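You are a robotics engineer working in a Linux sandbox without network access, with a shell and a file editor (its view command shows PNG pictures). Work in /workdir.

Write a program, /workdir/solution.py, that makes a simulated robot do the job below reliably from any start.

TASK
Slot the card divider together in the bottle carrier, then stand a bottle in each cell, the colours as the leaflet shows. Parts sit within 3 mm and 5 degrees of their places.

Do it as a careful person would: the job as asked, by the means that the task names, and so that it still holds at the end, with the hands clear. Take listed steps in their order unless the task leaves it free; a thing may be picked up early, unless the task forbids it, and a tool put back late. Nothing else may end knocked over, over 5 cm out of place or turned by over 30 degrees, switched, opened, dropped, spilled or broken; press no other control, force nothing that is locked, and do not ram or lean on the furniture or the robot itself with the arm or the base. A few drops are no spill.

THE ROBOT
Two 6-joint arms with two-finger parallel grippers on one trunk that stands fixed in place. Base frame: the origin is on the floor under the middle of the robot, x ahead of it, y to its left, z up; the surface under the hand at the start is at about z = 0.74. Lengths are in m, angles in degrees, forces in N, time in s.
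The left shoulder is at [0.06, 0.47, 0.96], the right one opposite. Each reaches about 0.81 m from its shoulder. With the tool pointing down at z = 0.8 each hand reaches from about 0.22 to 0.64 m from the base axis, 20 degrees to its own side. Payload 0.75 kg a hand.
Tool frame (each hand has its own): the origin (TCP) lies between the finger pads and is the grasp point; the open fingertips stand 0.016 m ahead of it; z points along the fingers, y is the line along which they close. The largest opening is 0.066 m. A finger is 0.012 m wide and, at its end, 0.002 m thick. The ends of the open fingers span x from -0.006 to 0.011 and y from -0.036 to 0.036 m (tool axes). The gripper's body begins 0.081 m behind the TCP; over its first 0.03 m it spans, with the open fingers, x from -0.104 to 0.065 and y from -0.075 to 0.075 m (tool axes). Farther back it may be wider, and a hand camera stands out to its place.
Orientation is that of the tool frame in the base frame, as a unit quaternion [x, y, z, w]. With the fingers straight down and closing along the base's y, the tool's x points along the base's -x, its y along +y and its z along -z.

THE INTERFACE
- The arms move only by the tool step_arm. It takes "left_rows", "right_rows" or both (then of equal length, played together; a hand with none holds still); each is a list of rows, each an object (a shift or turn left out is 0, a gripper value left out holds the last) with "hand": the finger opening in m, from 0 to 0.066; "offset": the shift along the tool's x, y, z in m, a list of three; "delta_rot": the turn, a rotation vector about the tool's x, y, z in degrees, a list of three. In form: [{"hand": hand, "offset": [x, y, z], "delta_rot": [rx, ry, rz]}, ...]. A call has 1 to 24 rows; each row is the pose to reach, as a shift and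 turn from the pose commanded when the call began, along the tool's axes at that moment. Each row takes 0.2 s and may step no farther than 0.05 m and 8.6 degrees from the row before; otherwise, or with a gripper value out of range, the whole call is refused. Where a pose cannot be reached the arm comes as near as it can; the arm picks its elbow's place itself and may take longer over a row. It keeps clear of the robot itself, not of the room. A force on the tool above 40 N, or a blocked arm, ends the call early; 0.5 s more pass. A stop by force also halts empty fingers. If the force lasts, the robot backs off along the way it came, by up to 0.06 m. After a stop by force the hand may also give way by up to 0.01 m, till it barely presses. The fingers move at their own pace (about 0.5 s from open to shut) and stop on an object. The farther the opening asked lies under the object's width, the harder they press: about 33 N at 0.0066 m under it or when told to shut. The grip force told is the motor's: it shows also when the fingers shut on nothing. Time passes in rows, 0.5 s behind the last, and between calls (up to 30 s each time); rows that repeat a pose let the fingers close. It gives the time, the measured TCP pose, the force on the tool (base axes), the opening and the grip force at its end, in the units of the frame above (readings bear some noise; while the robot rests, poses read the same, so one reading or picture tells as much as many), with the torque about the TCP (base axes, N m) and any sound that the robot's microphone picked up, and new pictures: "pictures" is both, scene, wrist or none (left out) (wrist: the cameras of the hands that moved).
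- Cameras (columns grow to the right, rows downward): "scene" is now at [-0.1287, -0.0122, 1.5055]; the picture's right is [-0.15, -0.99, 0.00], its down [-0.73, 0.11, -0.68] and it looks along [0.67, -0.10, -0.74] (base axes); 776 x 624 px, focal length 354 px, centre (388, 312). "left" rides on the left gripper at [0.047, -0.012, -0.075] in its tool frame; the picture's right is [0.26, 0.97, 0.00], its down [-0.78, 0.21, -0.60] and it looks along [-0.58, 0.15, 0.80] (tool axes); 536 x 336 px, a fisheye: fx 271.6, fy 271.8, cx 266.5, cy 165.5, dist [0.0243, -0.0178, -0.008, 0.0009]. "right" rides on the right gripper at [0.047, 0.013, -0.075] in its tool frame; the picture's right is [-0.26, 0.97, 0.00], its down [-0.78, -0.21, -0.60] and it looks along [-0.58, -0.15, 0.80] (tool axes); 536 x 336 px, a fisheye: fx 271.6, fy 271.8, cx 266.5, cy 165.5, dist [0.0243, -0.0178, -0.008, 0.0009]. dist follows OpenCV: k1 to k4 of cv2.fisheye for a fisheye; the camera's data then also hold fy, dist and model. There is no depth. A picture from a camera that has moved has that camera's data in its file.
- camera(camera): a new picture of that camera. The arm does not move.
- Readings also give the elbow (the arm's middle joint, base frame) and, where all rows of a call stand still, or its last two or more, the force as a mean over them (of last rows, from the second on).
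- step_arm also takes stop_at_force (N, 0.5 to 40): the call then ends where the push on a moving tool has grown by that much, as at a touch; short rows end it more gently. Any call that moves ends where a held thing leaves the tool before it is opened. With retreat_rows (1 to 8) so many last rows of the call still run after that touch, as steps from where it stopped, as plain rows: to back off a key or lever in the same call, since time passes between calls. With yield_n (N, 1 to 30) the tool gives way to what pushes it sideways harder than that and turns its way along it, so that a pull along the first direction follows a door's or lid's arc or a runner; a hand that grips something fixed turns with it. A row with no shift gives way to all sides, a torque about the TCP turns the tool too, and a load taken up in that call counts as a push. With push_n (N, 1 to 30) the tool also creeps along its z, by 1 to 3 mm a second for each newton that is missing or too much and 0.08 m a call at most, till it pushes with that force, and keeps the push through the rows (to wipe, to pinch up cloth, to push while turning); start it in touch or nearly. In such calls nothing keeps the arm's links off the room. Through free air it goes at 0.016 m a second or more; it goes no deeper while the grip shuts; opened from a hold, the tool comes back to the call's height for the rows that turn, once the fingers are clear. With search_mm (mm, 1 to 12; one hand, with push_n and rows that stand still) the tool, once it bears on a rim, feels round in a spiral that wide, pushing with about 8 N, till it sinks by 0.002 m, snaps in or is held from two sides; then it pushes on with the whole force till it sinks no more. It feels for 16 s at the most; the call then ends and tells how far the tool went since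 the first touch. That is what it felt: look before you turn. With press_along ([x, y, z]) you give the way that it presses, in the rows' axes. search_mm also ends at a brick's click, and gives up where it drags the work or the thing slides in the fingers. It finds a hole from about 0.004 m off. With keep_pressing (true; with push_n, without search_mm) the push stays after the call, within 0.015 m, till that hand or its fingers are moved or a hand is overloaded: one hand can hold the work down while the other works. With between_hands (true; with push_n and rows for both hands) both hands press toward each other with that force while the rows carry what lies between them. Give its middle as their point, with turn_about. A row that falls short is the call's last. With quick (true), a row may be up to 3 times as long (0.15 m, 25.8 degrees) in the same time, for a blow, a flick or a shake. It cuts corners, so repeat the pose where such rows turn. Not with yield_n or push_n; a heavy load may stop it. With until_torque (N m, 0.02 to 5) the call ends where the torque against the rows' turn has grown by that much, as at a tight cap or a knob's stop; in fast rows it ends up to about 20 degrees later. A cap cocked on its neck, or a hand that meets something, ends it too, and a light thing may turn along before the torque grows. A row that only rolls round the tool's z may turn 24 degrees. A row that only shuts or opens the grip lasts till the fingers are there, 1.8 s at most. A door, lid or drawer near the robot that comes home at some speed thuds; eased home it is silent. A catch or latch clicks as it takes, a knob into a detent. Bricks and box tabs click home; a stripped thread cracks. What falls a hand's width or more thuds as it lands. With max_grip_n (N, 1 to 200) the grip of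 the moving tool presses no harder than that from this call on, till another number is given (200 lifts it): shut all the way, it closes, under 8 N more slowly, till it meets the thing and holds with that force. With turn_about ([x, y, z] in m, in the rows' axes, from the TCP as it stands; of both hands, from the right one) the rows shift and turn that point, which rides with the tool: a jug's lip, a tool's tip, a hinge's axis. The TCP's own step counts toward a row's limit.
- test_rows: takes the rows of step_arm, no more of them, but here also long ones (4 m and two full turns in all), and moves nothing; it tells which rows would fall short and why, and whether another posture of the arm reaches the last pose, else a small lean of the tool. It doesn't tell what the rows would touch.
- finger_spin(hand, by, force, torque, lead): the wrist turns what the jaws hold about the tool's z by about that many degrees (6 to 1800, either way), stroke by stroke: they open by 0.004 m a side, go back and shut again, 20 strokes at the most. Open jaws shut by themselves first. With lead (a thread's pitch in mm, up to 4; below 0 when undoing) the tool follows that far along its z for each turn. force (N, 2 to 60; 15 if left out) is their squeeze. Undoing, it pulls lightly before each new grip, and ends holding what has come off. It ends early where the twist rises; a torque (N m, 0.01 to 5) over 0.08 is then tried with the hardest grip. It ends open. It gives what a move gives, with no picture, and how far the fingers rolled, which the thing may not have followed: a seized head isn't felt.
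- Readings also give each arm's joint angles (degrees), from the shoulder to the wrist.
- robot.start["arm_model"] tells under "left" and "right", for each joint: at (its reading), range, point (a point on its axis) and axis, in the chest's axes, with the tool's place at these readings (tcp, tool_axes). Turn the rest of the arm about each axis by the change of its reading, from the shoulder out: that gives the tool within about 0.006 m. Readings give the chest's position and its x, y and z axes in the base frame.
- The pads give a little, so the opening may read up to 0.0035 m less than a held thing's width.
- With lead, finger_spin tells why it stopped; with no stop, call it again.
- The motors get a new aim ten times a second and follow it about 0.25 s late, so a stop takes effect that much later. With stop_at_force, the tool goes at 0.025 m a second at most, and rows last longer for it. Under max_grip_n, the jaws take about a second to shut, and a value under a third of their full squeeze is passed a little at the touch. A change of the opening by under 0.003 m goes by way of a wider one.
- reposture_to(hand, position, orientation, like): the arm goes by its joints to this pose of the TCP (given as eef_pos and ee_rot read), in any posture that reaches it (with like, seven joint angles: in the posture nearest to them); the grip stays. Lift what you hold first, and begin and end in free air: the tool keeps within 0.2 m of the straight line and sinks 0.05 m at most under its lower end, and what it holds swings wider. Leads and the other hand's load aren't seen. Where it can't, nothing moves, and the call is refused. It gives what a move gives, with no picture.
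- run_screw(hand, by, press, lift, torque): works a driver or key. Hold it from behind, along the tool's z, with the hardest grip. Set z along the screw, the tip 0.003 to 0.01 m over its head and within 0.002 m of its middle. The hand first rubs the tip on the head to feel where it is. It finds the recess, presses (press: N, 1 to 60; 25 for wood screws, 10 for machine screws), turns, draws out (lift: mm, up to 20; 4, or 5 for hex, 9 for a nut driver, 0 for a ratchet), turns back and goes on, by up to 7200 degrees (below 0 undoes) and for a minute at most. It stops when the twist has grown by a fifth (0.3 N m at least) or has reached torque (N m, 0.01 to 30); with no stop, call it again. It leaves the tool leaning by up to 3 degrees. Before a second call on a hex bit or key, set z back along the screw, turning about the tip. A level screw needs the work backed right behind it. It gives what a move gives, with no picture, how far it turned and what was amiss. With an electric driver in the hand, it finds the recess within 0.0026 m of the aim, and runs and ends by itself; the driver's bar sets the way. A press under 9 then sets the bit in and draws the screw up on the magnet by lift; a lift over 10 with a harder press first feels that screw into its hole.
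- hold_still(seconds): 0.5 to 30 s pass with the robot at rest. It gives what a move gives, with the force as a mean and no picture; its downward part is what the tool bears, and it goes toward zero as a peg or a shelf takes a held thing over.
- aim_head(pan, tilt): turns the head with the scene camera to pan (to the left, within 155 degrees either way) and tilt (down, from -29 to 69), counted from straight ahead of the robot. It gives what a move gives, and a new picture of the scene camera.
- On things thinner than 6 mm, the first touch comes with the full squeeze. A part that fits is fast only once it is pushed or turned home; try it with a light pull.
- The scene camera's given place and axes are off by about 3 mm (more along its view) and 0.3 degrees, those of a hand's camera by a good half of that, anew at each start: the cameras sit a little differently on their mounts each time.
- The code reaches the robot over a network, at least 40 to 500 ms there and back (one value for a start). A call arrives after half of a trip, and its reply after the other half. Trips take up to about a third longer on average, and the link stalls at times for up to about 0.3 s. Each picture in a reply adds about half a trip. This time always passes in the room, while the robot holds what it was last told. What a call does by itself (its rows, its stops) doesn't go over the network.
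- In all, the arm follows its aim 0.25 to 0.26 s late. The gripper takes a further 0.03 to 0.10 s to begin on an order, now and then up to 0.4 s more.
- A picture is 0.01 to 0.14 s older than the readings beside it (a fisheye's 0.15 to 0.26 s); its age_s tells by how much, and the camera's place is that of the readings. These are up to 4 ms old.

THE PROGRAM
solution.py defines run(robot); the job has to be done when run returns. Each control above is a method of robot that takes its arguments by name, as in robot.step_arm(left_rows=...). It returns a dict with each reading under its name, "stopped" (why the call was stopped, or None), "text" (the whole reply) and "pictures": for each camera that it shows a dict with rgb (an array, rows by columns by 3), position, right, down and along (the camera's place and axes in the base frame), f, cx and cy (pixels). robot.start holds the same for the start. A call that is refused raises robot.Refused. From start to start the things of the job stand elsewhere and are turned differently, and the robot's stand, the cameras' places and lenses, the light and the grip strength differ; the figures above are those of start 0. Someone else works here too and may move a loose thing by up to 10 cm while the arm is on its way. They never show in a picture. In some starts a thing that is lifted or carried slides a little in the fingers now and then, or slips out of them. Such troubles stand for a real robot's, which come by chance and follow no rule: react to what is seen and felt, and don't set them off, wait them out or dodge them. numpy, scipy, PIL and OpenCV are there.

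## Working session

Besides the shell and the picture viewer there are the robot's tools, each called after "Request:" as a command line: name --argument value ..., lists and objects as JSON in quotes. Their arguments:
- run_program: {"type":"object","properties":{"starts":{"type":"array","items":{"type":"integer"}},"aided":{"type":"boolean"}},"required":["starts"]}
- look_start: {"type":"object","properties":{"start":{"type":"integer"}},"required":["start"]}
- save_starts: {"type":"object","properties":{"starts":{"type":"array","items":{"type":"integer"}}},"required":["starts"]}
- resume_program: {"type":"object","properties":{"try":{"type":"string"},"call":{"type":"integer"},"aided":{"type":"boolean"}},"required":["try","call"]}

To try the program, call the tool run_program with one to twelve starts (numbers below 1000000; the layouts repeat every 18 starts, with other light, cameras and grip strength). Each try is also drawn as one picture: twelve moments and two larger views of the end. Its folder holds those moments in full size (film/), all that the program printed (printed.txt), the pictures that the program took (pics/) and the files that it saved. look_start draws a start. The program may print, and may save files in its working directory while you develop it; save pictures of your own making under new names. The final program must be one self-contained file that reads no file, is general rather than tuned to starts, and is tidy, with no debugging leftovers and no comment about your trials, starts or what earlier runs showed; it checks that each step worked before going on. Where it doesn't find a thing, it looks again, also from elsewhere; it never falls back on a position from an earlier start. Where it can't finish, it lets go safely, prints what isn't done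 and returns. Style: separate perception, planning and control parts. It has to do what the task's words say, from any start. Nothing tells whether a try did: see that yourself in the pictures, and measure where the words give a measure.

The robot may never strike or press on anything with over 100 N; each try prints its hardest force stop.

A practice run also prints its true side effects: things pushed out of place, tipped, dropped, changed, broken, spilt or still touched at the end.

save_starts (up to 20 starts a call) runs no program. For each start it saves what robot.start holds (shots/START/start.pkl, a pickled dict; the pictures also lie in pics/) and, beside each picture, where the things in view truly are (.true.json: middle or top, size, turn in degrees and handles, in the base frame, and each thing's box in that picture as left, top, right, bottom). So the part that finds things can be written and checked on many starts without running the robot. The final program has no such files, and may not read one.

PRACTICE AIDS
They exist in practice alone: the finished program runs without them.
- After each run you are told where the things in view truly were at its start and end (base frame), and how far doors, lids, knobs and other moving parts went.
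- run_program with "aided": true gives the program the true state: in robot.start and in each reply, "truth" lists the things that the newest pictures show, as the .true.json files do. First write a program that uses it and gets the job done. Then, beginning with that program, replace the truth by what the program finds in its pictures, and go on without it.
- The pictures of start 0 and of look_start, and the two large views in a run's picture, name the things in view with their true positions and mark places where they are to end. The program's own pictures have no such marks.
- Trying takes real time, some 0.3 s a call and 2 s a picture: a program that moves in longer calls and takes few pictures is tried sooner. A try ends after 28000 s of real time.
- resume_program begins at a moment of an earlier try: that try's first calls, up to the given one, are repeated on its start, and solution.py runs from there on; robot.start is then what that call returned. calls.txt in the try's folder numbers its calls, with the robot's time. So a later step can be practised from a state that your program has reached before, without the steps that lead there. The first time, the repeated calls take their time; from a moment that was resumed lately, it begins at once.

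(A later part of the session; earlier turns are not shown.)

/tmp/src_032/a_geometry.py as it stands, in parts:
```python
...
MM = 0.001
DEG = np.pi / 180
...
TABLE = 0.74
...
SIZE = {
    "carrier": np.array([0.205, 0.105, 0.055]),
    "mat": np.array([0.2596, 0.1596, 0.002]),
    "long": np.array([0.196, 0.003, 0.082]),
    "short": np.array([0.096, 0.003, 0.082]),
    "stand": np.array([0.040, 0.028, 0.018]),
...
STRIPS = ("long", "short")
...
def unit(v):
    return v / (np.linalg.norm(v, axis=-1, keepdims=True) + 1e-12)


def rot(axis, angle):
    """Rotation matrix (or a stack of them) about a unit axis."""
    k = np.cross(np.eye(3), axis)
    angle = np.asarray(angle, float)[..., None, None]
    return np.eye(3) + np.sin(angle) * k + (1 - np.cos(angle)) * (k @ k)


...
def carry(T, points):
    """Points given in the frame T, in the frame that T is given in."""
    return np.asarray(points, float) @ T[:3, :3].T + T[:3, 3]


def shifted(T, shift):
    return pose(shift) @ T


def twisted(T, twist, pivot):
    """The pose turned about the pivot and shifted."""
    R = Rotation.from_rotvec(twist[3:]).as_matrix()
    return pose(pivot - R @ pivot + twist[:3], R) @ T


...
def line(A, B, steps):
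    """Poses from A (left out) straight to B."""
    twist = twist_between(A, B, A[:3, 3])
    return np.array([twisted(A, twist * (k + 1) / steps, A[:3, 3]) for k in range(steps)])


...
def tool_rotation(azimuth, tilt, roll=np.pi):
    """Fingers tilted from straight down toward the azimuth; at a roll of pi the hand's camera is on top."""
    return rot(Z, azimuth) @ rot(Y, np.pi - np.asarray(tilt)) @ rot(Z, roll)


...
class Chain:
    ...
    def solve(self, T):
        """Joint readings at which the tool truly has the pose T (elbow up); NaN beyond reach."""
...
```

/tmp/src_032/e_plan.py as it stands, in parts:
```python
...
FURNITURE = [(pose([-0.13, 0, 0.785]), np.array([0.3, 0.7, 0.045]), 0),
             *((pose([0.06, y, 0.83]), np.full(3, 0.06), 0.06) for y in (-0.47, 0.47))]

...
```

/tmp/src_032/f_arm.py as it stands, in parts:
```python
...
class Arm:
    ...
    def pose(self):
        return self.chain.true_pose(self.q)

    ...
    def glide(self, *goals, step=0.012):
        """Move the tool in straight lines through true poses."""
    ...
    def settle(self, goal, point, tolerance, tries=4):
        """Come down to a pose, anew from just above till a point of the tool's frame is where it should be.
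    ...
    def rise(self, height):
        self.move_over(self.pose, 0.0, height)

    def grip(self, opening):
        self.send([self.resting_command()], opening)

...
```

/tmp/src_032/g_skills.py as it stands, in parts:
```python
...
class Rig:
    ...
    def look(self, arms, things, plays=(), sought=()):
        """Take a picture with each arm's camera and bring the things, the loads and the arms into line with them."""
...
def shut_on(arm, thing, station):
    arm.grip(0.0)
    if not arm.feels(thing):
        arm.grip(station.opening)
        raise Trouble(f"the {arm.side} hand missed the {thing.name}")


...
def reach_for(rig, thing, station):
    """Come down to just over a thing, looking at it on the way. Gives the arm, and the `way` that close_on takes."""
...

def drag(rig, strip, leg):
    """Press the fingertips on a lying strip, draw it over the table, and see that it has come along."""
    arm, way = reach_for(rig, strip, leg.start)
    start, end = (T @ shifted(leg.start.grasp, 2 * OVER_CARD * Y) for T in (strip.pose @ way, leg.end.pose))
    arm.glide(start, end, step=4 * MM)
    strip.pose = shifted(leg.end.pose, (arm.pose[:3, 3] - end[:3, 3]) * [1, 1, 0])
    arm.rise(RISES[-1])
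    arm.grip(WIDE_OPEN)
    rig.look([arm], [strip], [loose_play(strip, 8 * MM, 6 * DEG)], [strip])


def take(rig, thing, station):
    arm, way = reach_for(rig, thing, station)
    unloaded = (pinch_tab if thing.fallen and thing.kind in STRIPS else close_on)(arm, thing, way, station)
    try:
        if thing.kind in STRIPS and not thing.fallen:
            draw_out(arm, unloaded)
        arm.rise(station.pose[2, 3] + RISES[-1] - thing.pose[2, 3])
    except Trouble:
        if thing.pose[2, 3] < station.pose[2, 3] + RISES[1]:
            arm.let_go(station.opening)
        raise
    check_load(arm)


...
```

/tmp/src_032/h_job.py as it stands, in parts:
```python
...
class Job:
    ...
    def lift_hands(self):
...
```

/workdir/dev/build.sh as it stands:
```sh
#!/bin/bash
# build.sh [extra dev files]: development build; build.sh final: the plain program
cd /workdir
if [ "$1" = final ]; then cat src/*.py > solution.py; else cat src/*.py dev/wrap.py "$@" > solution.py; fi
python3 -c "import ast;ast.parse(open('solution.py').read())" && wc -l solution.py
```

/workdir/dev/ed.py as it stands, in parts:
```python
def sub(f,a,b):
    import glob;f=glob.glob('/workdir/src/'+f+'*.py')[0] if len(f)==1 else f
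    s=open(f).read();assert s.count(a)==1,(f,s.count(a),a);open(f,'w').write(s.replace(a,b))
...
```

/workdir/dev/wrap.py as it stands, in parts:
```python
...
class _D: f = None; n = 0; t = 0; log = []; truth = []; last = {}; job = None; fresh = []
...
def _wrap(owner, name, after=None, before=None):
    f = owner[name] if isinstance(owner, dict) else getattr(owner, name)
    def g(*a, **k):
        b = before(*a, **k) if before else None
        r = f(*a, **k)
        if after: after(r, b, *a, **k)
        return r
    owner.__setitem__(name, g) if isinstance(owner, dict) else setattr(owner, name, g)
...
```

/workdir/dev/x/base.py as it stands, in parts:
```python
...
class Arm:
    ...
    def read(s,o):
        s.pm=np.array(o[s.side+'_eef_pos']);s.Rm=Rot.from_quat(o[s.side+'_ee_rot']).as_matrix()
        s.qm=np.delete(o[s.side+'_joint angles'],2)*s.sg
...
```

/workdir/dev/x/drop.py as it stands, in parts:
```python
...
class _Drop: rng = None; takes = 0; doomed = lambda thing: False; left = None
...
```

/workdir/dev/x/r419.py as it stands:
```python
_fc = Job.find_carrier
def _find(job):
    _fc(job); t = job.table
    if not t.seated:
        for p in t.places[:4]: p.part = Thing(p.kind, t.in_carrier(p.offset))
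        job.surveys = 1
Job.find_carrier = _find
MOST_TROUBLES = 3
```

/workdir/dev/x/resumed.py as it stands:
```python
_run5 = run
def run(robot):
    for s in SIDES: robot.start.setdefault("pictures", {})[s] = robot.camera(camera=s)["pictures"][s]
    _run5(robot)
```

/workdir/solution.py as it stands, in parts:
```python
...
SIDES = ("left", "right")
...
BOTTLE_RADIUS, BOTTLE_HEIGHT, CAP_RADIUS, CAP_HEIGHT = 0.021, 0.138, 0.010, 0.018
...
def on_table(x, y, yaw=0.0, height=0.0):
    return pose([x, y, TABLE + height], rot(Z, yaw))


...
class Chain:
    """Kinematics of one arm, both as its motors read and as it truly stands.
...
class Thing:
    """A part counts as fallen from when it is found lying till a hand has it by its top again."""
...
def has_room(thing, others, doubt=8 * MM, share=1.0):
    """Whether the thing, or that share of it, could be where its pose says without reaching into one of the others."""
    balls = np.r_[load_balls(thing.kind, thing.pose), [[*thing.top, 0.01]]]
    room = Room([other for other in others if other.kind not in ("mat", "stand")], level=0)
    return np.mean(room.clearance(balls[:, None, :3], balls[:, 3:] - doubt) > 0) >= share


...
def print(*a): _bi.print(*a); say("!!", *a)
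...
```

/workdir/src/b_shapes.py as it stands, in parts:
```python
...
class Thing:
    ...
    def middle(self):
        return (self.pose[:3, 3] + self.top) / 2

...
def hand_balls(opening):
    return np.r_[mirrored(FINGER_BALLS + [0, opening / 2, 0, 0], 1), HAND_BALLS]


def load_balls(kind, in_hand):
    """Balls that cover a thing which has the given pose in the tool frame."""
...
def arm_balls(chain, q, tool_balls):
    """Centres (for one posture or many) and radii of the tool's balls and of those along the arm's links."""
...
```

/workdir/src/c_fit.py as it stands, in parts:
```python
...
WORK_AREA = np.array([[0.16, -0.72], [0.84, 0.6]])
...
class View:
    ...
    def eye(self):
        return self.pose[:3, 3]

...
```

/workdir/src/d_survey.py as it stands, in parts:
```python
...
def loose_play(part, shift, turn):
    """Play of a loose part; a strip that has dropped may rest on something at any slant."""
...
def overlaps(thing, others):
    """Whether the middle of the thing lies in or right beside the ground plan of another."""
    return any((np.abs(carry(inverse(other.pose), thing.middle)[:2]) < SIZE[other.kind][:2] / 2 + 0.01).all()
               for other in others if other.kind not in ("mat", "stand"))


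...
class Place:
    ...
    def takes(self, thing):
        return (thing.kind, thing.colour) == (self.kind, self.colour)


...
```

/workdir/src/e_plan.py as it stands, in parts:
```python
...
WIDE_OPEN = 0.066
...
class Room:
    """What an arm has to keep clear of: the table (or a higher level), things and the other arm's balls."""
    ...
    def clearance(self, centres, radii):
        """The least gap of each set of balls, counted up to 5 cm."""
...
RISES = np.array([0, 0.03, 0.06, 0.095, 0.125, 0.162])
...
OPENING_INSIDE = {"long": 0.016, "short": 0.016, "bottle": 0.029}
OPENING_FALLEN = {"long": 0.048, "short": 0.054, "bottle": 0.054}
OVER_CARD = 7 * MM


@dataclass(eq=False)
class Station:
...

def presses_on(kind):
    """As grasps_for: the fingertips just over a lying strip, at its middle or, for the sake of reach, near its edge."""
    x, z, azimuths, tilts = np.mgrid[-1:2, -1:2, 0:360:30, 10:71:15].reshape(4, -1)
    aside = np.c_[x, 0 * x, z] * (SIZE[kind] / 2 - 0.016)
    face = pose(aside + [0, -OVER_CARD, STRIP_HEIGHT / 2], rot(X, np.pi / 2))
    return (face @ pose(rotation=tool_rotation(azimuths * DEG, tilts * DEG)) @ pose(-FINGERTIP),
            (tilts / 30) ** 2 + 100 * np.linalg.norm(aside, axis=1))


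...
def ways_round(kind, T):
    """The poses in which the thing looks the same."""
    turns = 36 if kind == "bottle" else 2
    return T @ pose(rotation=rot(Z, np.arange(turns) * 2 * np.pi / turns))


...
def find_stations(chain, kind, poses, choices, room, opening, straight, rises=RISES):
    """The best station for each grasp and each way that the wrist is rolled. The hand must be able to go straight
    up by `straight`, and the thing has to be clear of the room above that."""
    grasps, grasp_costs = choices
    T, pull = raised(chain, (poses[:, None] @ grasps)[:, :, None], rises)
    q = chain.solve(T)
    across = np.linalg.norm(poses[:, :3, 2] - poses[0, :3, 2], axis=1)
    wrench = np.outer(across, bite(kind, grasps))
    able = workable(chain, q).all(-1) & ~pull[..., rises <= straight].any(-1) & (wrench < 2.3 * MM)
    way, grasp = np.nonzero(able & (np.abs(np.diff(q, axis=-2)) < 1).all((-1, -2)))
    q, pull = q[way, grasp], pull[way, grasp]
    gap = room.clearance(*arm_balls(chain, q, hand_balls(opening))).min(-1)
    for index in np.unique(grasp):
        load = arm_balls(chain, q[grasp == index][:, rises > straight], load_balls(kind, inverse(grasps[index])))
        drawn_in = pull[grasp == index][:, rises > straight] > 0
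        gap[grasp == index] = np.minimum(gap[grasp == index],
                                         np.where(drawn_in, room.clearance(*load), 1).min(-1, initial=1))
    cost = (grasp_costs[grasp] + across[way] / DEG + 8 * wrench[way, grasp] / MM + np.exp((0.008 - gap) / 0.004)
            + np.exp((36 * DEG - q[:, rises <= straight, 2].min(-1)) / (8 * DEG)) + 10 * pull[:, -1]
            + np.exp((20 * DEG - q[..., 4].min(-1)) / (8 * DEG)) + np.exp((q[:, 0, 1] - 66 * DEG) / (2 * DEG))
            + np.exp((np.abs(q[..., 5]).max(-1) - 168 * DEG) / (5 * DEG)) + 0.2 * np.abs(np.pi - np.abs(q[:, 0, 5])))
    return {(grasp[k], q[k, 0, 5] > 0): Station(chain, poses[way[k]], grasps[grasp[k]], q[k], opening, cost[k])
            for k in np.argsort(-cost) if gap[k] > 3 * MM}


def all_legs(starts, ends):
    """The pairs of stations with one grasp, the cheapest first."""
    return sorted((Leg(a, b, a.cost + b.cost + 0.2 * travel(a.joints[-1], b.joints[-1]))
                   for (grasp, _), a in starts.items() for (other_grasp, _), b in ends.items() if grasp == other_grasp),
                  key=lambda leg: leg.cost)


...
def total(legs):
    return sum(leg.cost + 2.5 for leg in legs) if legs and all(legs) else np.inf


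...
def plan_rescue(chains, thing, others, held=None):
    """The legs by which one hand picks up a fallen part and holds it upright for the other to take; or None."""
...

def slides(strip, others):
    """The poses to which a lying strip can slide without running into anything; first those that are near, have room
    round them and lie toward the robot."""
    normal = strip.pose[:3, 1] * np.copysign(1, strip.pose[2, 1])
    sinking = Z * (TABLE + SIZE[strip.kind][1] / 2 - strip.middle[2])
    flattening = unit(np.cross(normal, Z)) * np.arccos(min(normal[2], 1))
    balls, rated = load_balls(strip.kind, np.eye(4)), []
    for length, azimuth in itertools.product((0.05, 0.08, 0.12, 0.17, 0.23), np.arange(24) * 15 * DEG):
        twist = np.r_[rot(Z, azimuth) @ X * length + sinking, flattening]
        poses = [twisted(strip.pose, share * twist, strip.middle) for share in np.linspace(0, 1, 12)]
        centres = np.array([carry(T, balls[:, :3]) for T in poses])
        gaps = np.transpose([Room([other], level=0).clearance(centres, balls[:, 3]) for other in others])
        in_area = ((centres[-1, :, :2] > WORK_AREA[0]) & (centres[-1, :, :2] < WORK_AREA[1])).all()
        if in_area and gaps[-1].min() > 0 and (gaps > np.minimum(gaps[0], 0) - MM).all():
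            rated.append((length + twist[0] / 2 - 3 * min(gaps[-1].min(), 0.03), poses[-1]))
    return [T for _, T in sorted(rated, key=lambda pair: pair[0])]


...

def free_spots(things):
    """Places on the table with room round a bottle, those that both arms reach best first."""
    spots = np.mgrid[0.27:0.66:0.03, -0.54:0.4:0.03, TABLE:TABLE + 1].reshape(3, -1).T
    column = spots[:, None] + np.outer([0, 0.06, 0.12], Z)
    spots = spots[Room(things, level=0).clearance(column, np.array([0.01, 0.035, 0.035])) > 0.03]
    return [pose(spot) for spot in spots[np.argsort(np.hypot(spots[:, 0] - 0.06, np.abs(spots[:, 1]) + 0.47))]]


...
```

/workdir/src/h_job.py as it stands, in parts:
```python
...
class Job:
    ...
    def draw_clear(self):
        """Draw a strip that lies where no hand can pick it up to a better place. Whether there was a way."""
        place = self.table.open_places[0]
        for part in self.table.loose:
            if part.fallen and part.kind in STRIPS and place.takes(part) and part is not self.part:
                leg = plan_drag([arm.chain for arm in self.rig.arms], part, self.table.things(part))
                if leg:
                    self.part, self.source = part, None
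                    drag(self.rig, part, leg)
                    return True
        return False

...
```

```bash
cd /workdir && cp -r src /tmp/src_034 && cat dev/ed.py && cd dev && PYTHONPATH=.:$PYTHONPATH python3 - <<'E'
from ed import *
sub('b','''*((pose([0.06, y, 0.83]), np.full(3, 0.06), 0.06) for y''','''*((pose([0.06, y, 0.83]), np.array([0.11, 0.11, 0.06]), 0.11) for y''')
sub('e','''OVER_CARD = 7 * MM
''','''OVER_CARD = 7 * MM
# The robot does not let a hand come nearer to its own body.
BODY_GAP = 0.011
''')
sub('e','''    gap = room.clearance(*arm_balls(chain, q, hand_balls(opening))).min(-1)
''','''    balls = arm_balls(chain, q, hand_balls(opening))
    gap = np.minimum(room.clearance(*balls), Room([], level=0).clearance(*balls) - BODY_GAP).min(-1)
''')
sub('e','''def presses_on(kind):
    """As grasps_for: the fingertips just over a lying strip, at its middle or, for the sake of reach, near its edge."""
''','''def grasps_to_drag(kind):
    """As grasps_for: round a lying bottle's cap; or the fingertips just over a lying strip, at its middle or, for the
    sake of reach, near its edge."""
    if kind == "bottle":
        leans, rolls = np.mgrid[-72:37:12, 0:181:180].reshape(2, -1)
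        cap = pose([0, 0, 0.128], tool_rotation(0.0, (90 + leans) * DEG, rolls * DEG))
        return cap @ pose(-8 * MM * Z), (leans / 30) ** 2
''')
s=open('../src/e_plan.py').read()
a=s.index('def slides(');b=s.index('def free_spots')
new='''def slides(part, others):
    """The poses to which a lying part can slide without running into anything; first those that are near, have room
    round them and lie toward the robot."""
    normal = part.pose[:3, 1] * np.copysign(1, part.pose[2, 1])
    sinking = Z * (TABLE + SIZE[part.kind][1] / 2 - part.middle[2])
    flattening = unit(np.cross(normal, Z)) * np.arccos(min(normal[2], 1))
    balls, rated = load_balls(part.kind, np.eye(4)), []
    for length, azimuth in itertools.product((0.05, 0.08, 0.12, 0.17, 0.23), np.arange(24) * 15 * DEG):
        twist = np.r_[rot(Z, azimuth) @ X * length + sinking, flattening]
        poses = [twisted(part.pose, share * twist, part.middle) for share in np.linspace(0, 1, 12)]
        centres = np.array([carry(T, balls[:, :3]) for T in poses])
        gaps = np.transpose([Room([other], level=0).clearance(centres, balls[:, 3]) for other in others])
        in_area = ((centres[-1, :, :2] > WORK_AREA[0]) & (centres[-1, :, :2] < WORK_AREA[1])).all()
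        if in_area and gaps[-1].min() > 0 and (gaps > np.minimum(gaps[0], 0) - MM).all():
            rated.append((length + twist[0] / 2 - 3 * min(gaps[-1].min(), 0.03), poses[-1]))
    return [T for _, T in sorted(rated, key=lambda pair: pair[0])]


def plan_drag(chains, part, others):
    """The leg by which a hand draws a lying part over the table to where it can be picked up; or None."""
    kind, room = part.kind, Room(others)

    def stations(chain, T):
        return find_stations(chain, kind, ways_round(kind, T), grasps_to_drag(kind), room, OPENING_INSIDE[kind],
                             RISES[1])

    def passable(leg):
        chain = leg.start.chain
        q = chain.solve(line(leg.start.pose @ leg.start.grasp, leg.end.pose @ leg.end.grasp, 12))
        return ((np.abs(np.diff(np.r_[leg.start.joints[:1], q], axis=0)) < 0.5).all()
                and room.clearance(*arm_balls(chain, q, hand_balls(leg.start.opening))).min() > 2 * MM)

    starts = {chain: stations(chain, part.pose) for chain in chains}
    for goal in slides(part, others) if any(starts.values()) else ():
        legs = [leg for chain in chains if starts[chain] for leg in all_legs(starts[chain], stations(chain, goal))]
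        leg = next(filter(passable, sorted(legs, key=lambda leg: leg.cost)[:20]), None)
        if leg and total(plan_rescue(chains, replace(part, pose=goal), others)) < 20:
            return leg
    return None


'''
open('../src/e_plan.py','w').write(s[:a]+new+s[b:])
s=open('../src/g_skills.py').read()
a=s.index('def drag(');b=s.index('def take(')
new='''def drag(rig, part, leg):
    """Draw a lying bottle by its cap, or a strip under the fingertips, over the table; see that it has come along."""
    arm, way = reach_for(rig, part, leg.start)
    grasp = shifted(leg.start.grasp, 2 * OVER_CARD * Y * (part.kind in STRIPS))
    start, end = part.pose @ way @ grasp, leg.end.pose @ grasp
    if part.kind == "bottle":
        arm.settle(start, np.zeros(3), 1.8 * MM)
        shut_on(arm, part, leg.start)
    try:
        arm.glide(start, end, step=4 * MM)
    finally:
        arm.grip(leg.end.opening)
    part.pose = shifted(leg.end.pose, (arm.pose[:3, 3] - end[:3, 3]) * [1, 1, 0])
    arm.rise(RISES[-1])
    arm.grip(WIDE_OPEN)
    rig.look([arm], [part], [loose_play(part, 8 * MM, 6 * DEG)], [part])


'''
open('../src/g_skills.py','w').write(s[:a]+new+s[b:])
sub('h','''Draw a strip that lies where''','''Draw a part that lies where''')
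sub('h','''if part.fallen and part.kind in STRIPS and place.takes(part) and part is not self.part:''','''if part.fallen and (part.kind == "bottle" or place.takes(part)) and part is not self.part:''')
E
cd ..; grep -n "WORK_AREA =" src/*.py; cat dev/q419.py | head -40; sed -n 1,60p dev/dry.py | cut -c1-220
```

```text
def sub(f,a,b):
    import glob;f=glob.glob('/workdir/src/'+f+'*.py')[0] if len(f)==1 else f
    s=open(f).read();assert s.count(a)==1,(f,s.count(a),a);open(f,'w').write(s.replace(a,b))
def block(f,a,z,b):
    """replace from the start of a up to (not including) z"""
    import glob;f=glob.glob('/workdir/src/'+f+'*.py')[0] if len(f)==1 else f
    s=open(f).read();assert s.count(a)==1,(f,s.count(a),a);i=s.index(a);j=s.index(z,i+1) if z else len(s);open(f,'w').write(s[:i]+b+s[j:])
src/c_fit.py:17:WORK_AREA = np.array([[0.16, -0.72], [0.84, 0.6]])
import sys,json,pickle,cv2,numpy as np
sys.path.insert(0,'/workdir')
from solution import *
np.set_printoptions(precision=3,suppress=True)
start,_=pickle.load(open('runs/032_start330/log.pkl','rb'))
chains=[Chain(s,start) for s in SIDES]
def pic(n):
    p=json.load(open(f'runs/033_start419/pics/{n}.json'));p['rgb']=cv2.imread(f'runs/033_start419/pics/{n}.png')[...,::-1].copy();return p
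car=Thing('carrier',on_table(.565,.05,-np.pi/2,.002));others=[car]
p=pic('636_scene');scene=View(p['rgb'],Lens(p),frame_of(p),others,None)
cal=Calibration(chains[1],chains[1].joints_from(start),start['pictures']['right'])
def at(v,px):
    g=np.mgrid[.1:.4:.001,-.6:-.25:.001,.761:1.7].reshape(3,-1).T
    return g[np.linalg.norm(v.project(g)-px,axis=1).argmin()]
def lying(cap,foot):
    a=heading(cap-foot)
    return Thing('bottle',pose(cap,rot(Z,a+np.pi/2)@rot(X,np.pi/2))@pose((CAP_HEIGHT/2-BOTTLE_HEIGHT)*Z),'clear',True)
for n,cap,foot in (('636_scene',(597,387),(545,407)),('649_right',(272,250),(195,270)),('675_right',(330,273),(246,295)),('702_right',(302,218),(217,240))):
    p=pic(n);v=scene if 'scene' in n else View(p['rgb'],Lens(p,cal.lens.mount),frame_of(p),others,None,.066)
    b=lying(at(v,cap),at(v,foot));m=b.middle
    fit([v],[b],[loose_play(b,4*MM,3*DEG)],others)
    print(n,m,b.middle,b.pose[:3,2],[round(support([v],b,others,k),2) for k in (0,1)])
    if v is scene:B=b
for x in (.218,.24,.28):
  for y in (-.42,-.25,0):
    r=[]
    for a in (-70,-90,0,180,45):
        d=rot(Z,a*DEG)@X;m=np.array([x,y,.761]);b=lying(m+.06*d,m-.069*d)
        l=plan_rescue(chains,b,others);r.append(round(float(total(l)),1))
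    print(x,y,r)
# kinematic dry run of the job with perception stubbed
exec(open('/workdir/dev/lib.py').read())
LF=[(.7,0),(.67,.06),(.75,-.07),(.69,.08),(.69,.07),(.78,.06),(.75,.08),(.7,-.05),(.68,-.14),(.7,.13),(.76,-.04),(.7,-.05),(.71,-.07),(.7,.18),(.67,.21),(.81,.07),(.69,.02),(.74,.05)]
class Fake:
    class Refused(Exception):pass
    def __init__(s,i):
        s.start=pickle.load(open(f'/workdir/shots/{i%18}/start.pkl','rb'));s.ch={a:Chain(a,s.start) for a in SIDES};s.q={a:s.ch[a].joints_from(s.start) for a in SIDES};s.w=dict(left=.066,right=.066);s.t=0;s.pics=0;s.call
        s.c={a:s.q[a].copy() for a in SIDES}
    def reply(s):
        s.calls+=1;o=dict(stopped=None,text='',t=s.t,pictures={})
        for a in SIDES:
            T=s.ch[a].read_pose(s.q[a]);o.update({a+'_eef_pos':T[:3,3],a+'_ee_rot':Rotation.from_matrix(T[:3,:3]).as_quat(),a+'_joint angles':np.insert(s.q[a]*s.ch[a].signs/DEG,2,0),a+'_gripper_width':s.w[a],a+'_wrist_fo
        return o
    def reposture_to(s,hand,like,**k): s.c[hand]=np.delete(like,2)*DEG*s.ch[hand].signs;return s.reply()
    def aim_head(s,**k):return dict(s.reply(),pictures=s.start['pictures'])
    def hold_still(s,seconds):s.t+=seconds;return s.reply()
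    def camera(s,camera):s.pics+=1;return dict(text='',pictures={camera:s.start['pictures'][camera]})
    def step_arm(s,**k):
        for a in SIDES:
            if a+'_rows' in k:
                r=k[a+'_rows'][-1];s.t+=.2*len(k[a+'_rows'])+.7;A=[x for x in _D.job.rig.arms if x.side==a][0]
                s.c[a]=s.ch[a].solve(s.ch[a].read_pose(s.c[a])@pose(r['offset'],Rotation.from_rotvec(r['delta_rot'],degrees=True).as_matrix()))
                lo,hi=s.c[a]+A.trail(s.c[a],1.),s.c[a]+A.trail(s.c[a],-1.);s.q[a]=np.clip(GOAL.get(a,s.q[a]),lo,hi)
                if 'hand' in r:
                    p=s.ch[a].read_pose(s.q[a])[:3,3];s.w[a]=r['hand'] or (.017 if min(_D.job.table.loose,key=lambda t:np.linalg.norm(t.top-p)).kind=='bottle' else .002)
        return s.reply()
GOAL={};_f=Arm.follow
def _fo(arm,path,o=None): GOAL[arm.side]=path[-1];_f(arm,path,o)
Arm.follow=_fo
def locate(views,things,plays,*a):
    for p in plays:p.information=p.spread.T@np.diag(np.r_[[.7*MM]*3,[.15*DEG]*3]**-2)@p.spread
    return True
support=likeness=lambda *a:1.;looks_bare=lambda *a:True
find_carrier=lambda v:[t for t in WORLD if t.kind=='carrier'][0]
find_mat=lambda v,c:Thing('mat',shifted(c.pose,-.002*Z))
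find_leaflet=lambda v:Thing("leaflet",on_table(*LF[I%18],-np.pi/2,.008)@pose(rotation=rot(X,-LEAFLET_LEAN)))
read_leaflet=lambda *a:list(COLOURS+COLOURS[::-1])
find_standing=lambda v,s,w,o:[t for t in WORLD if t.kind!='carrier' and t not in o]
find_swing=lambda *a:None
confirm=lambda *a:[]
exec(compile(open('/workdir/dev/wrap.py').read(),'wrap','exec'));MOST_TROUBLES=1
for I in map(int,sys.argv[1:]):
    WORLD=layout(I);B=[t for t in WORLD if t.kind=='bottle']
    for t,c in zip(B,np.random.default_rng(I).permutation(COLOURS*2)):t.colour=str(c)
    r=Fake(I);t0=time.time();run(r,f'/workdir/dev/dry{I%18}.txt',None);_bi.print(I,'sim %.0f pics %d calls %d cpu %.0f'%(r.t,r.pics,r.calls,time.time()-t0),flush=True)
```

```bash
cd /workdir && dev/build.sh final && cat > /tmp/q2.py <<'E'
import sys,pickle,time,numpy as np
sys.path.insert(0,'/workdir')
from solution import *
from multiprocessing import Pool
np.set_printoptions(precision=3,suppress=True)
start,_=pickle.load(open('runs/032_start330/log.pkl','rb'))
chains=[Chain(s,start) for s in SIDES]
car=Thing('carrier',on_table(.565,.05,-np.pi/2,.002));others=[car,Thing('mat',on_table(.565,.05,-np.pi/2))]
def lying(m,a):
    return Thing('bottle',pose([*m,.761],rot(Z,a*DEG+np.pi/2)@rot(X,np.pi/2))@pose(-BOTTLE_HEIGHT/2*Z),'clear',True)
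b=lying((.218,-.421),-65)
t=time.time();print(total(plan_rescue(chains,b,others)));l=plan_drag(chains,b,others);print(l and (l.cost,l.start.chain.side,l.end.pose[:3,3],b.pose[:3,3]),time.time()-t)
def f(a):
    b=lying(a[:2],a[2])
    if not has_room(b,others,3*MM):return ' '
    if plan_rescue(chains,b,others):return 'r'
    return 'd' if plan_drag(chains,b,others) else '.'
with Pool(4) as p:
  for x in (.2,.22,.26,.35,.45,.48,.55,.65,.7,.75,.8):
    print(x,[''.join(p.map(f,[(x,y,a) for a in range(0,360,45)])) for y in (-.65,-.47,-.3,-.15,-.08,0,.2)],flush=True)
E
nproc; OMP_NUM_THREADS=1 python3 /tmp/q2.py
```

```text
2390 solution.py
2
13.115079187475587
(np.float64(1.9898309819169473), 'right', array([ 0.214, -0.315,  0.761]), array([ 0.189, -0.358,  0.761])) 3.24173641204834
0.2 ['  .   d ', '  .   . ', '  .   . ', '  .   . ', '  .   . ', '  .   . ', '  .   . ']
0.22 ['  r   r ', '  r   r ', '  r   r ', '  r   r ', '  r   r ', '  r   r ', '  r   r ']
0.26 ['rrrrrrrr', 'rrrrrrrr', 'rrrrrrrr', 'rrrrrrrr', 'rrrrrrrr', 'rrrrrrrr', 'rrrrrrrr']
0.35 ['rrrrrrrr', 'rrrrrrrr', 'rrrrrrrr', 'rrrrrrrr', 'rrrrrrrr', 'rrrrrrrr', 'rrrrrrrr']
0.45 ['rrrrrrrr', 'rrrrrrrr', 'rrrrrrrr', 'rrrrrrrr', 'rrrrrrrr', ' rrr rrr', 'rrrrrrrr']
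0.48 ['rrrrrrrr', 'rrrrrrrr', 'rrrrrrrr', 'rrrrrrrr', 'rrrrr rr', ' rd   d ', 'rrr rrr ']
0.55 ['rrrrrrrr', 'rrrrrrrr', 'rrrrrrrr', 'rrrrrrrr', 'd   d   ', '     .. ', 'r   rrr ']
0.65 ['rrrrrrrr', 'rrrrrrrr', 'rrrrrrrr', 'rrrrrrrr', '.rr.drd ', '  ..  . ', 'r rrr rr']
0.7 ['rrrrrrrr', 'rrrrrrrr', 'rrrrrrrr', 'rr.drrd.', '.r..ddd.', '........', 'rrdrrdrr']
0.75 ['r.drrd.r', 'rrdrrrdr', 'rr.drrdr', 'rr..dd..', '.....d..', '........', 'r.drrd.r']
0.8 ['r..dd..r', 'rr.drd.r', 'rr..dd..', '........', '........', '........', '...dd...']
```

```bash
cd /workdir && tail -3 dev/dryA.out; cp dev/dryA.out /tmp/dryA.old; cp dev/dryB.out /tmp/dryB.old; mkdir -p /tmp/dryold && cp dev/dry[0-9]*.txt /tmp/dryold/; head -5 dev/lib.py | cut -c1-200; (OMP_NUM_THREADS=1 nohup python3 dev/dry.py 0 1 2 3 4 5 6 7 8 9 10 11 12 13 14 15 16 17 > dev/dryA.out 2>&1 &) ; sleep 5; dev/build.sh dev/x/resumed.py dev/x/r419.py
```

```text
11 sim 726 pics 146 calls 377 cpu 59
Done: the divider and all bottles are in place.
12 sim 696 pics 144 calls 369 cpu 49
import glob,pickle,sys,time,json
for _f in sorted(glob.glob(__import__('os').environ.get('SRC','/workdir/src')+'/*.py')): exec(compile(open(_f).read(),_f,'exec'))
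np.set_printoptions(precision=2,suppress=True,linewidth=200)
U=np.r_[[MM]*3,[DEG]*3]
def paint(view,things,others=(),sc=1,mask=True,text=''):
2480 solution.py
```

Request:
resume_program --try "033_start419" --call 582 --aided true

```text
start 419: the program ran to its end; ended at 1438 s after 226 calls; force stops 0; side effects: none; picture: runs/036_start419/film.png
truly, at the start (base frame, m): long divider strip middle [0.69, 0.33, 0.781], turned -90.0 degrees; short divider strip middle [0.55, 0.25, 0.781], turned 0.0 degrees; short divider strip middle [0.55, 0.32, 0.781], turned 0.0 degrees; short divider strip middle [0.55, 0.39, 0.781], turned 0.0 degrees; miniature bottle middle [0.42, -0.082, 0.809], turned 140.0 degrees; miniature bottle middle [0.716, -0.059, 0.809], turned -24.0 degrees; miniature bottle middle [0.618, -0.307, 0.809], turned 81.0 degrees; miniature bottle middle [0.471, -0.24, 0.809], turned -164.0 degrees; miniature bottle middle [0.526, -0.149, 0.809], turned -125.0 degrees; miniature bottle middle [0.392, -0.191, 0.809], turned 89.0 degrees; miniature bottle middle [0.481, -0.422, 0.809], turned 13.0 degrees; miniature bottle middle [0.794, -0.309, 0.809], turned -161.0 degrees; bottle carrier middle [0.565, 0.05, 0.769], turned -90.0 degrees
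truly, at the end (base frame, m): long divider strip middle [0.565, 0.05, 0.787], turned -90.0 degrees; short divider strip middle [0.566, 0.05, 0.787], turned 0.0 degrees; short divider strip middle [0.566, 0.0, 0.787], turned 0.0 degrees; short divider strip middle [0.566, 0.1, 0.787], turned 0.0 degrees; miniature bottle middle [0.591, -0.025, 0.815], turned 67.0 degrees; miniature bottle middle [0.541, 0.124, 0.815], turned -92.0 degrees; miniature bottle middle [0.591, 0.025, 0.815], turned 67.0 degrees; miniature bottle middle [0.541, 0.074, 0.815], turned -143.0 degrees; miniature bottle middle [0.59, 0.076, 0.815], turned -123.0 degrees; miniature bottle middle [0.541, 0.026, 0.815], turned 145.0 degrees; miniature bottle middle [0.592, 0.126, 0.815], turned 124.0 degrees; miniature bottle middle [0.541, -0.026, 0.815], turned -160.0 degrees
Trouble: the right arm stopped: stopped in row 9 (right hand): the held thing left the tool; the commanded pose is now the measured one.
Done: the divider and all bottles are in place.
```

```bash
cd /workdir && cat dev/dryA.out | paste - - | cut -c1-120; cat > dev/x/bottles.py <<'E'
MOST_TROUBLES = 5
class _Enough(BaseException): pass
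_Drop.n = 0
def _took2(r, b, arm, thing, *a, **k):
    _Drop.left = None
    if thing.kind == "bottle" and not thing.fallen and thing.pose[2, 3] < TABLE + .01 and not overlaps(thing, [_D.job.table.carrier]) and _Drop.n < 4 and not _Drop.recent:
        _Drop.left = int(_Drop.rng.integers(5, 10)); _Drop.n += 1; _Drop.recent = True; print("DROP", thing.name, thing.pose[:2, 3] / MM)
_Drop.recent = False
_wrap(globals(), "close_on", _took2)
def _skip(r, b, job):
    t = job.table
    if t.places[0].kind != "bottle":
        t.places = t.places[4:]; t.stands = [p for p in t.loose if p.kind in STRIPS]; t.loose = [p for p in t.loose if p.kind == "bottle"]
_wrap(Job, "survey", _skip)
def _placed(r, b, ins):
    _Drop.recent = False
    if _Drop.n >= 4: raise _Enough
_wrap(Insertion, "carry_out", _placed)
_work0 = Job.work
def _work(job):
    try: _work0(job)
    except _Enough: print("FOUR DROPS OK")
Job.work = _work
Job.finish = lambda job: job.lift_hands()
E
dev/build.sh dev/x/drop.py dev/x/bottles.py
```

```text
Trouble: the long strip is not where it was.	Trouble: the long strip is not where it was.
Not done: nothing sits in the long grooves, middle slot, right slot, left slot, back cell 2, back cell 3, back cell 1, b
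Trouble: the long strip is not where it was.	Trouble: the long strip is not where it was.
Not done: nothing sits in the long grooves, middle slot, right slot, left slot, back cell 2, back cell 3, back cell 1, b
Trouble: the long strip is not where it was.	Trouble: the long strip is not where it was.
Not done: nothing sits in the long grooves, middle slot, right slot, left slot, back cell 2, back cell 3, back cell 1, b
Trouble: the long strip is not where it was.	Trouble: the long strip is not where it was.
Not done: nothing sits in the long grooves, middle slot, right slot, left slot, back cell 2, back cell 3, back cell 1, b
Trouble: the long strip is not where it was.	Trouble: the long strip is not where it was.
Not done: nothing sits in the long grooves, middle slot, right slot, left slot, back cell 2, back cell 3, back cell 1, b
Trouble: the long strip is not where it was.	Trouble: the long strip is not where it was.
Not done: nothing sits in the long grooves, middle slot, right slot, left slot, back cell 2, back cell 3, back cell 1, b
Trouble: the long strip is not where it was.	Trouble: the long strip is not where it was.
Not done: nothing sits in the long grooves, middle slot, right slot, left slot, back cell 2, back cell 3, back cell 1, b
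Trouble: the long strip is not where it was.	Trouble: the long strip is not where it was.
Not done: nothing sits in the long grooves, middle slot, right slot, left slot, back cell 2, back cell 3, back cell 1, b
Trouble: the long strip is not where it was.	Trouble: the long strip is not where it was.
Not done: nothing sits in the long grooves, middle slot, right slot, left slot, back cell 2, back cell 3, back cell 1, b
Trouble: the long strip is not where it was.	Trouble: the long strip is not where it was.
Not done: nothing sits in the long grooves, middle slot, right slot, left slot, back cell 2, back cell 3, back cell 1, b
Trouble: the long strip is not where it was.	Trouble: the long strip is not where it was.
Not done: nothing sits in the long grooves, middle slot, right slot, left slot, back cell 2, back cell 3, back cell 1, b
Trouble: the long strip is not where it was.	Trouble: the long strip is not where it was.
Not done: nothing sits in the long grooves, middle slot, right slot, left slot, back cell 2, back cell 3, back cell 1, b
Trouble: the long strip is not where it was.	Trouble: the long strip is not where it was.
Not done: nothing sits in the long grooves, middle slot, right slot, left slot, back cell 2, back cell 3, back cell 1, b
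Trouble: the long strip is not where it was.	Trouble: the long strip is not where it was.
Not done: nothing sits in the long grooves, middle slot, right slot, left slot, back cell 2, back cell 3, back cell 1, b
Trouble: the long strip is not where it was.	Trouble: the long strip is not where it was.
Not done: nothing sits in the long grooves, middle slot, right slot, left slot, back cell 2, back cell 3, back cell 1, b
Trouble: the long strip is not where it was.	Trouble: the long strip is not where it was.
Not done: nothing sits in the long grooves, middle slot, right slot, left slot, back cell 2, back cell 3, back cell 1, b
Trouble: the long strip is not where it was.	Trouble: the long strip is not where it was.
Not done: nothing sits in the long grooves, middle slot, right slot, left slot, back cell 2, back cell 3, back cell 1, b
Trouble: the long strip is not where it was.	Trouble: the long strip is not where it was.
Not done: nothing sits in the long grooves, middle slot, right slot, left slot, back cell 2, back cell 3, back cell 1, b
2512 solution.py
```

```bash
cd /workdir && sed -i 's/^find_swing=lambda \*a:None/find_swing=find_slide=lambda *a:None/' dev/dry.py && OMP_NUM_THREADS=1 timeout 300 python3 dev/dry.py 0 && (OMP_NUM_THREADS=1 nohup python3 dev/dry.py 1 2 3 4 5 6 7 8 9 10 11 12 13 14 15 16 17 > dev/dryA.out 2>&1 &) ; sleep 3
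```

```text
Done: the divider and all bottles are in place.
0 sim 660 pics 140 calls 350 cpu 48
```

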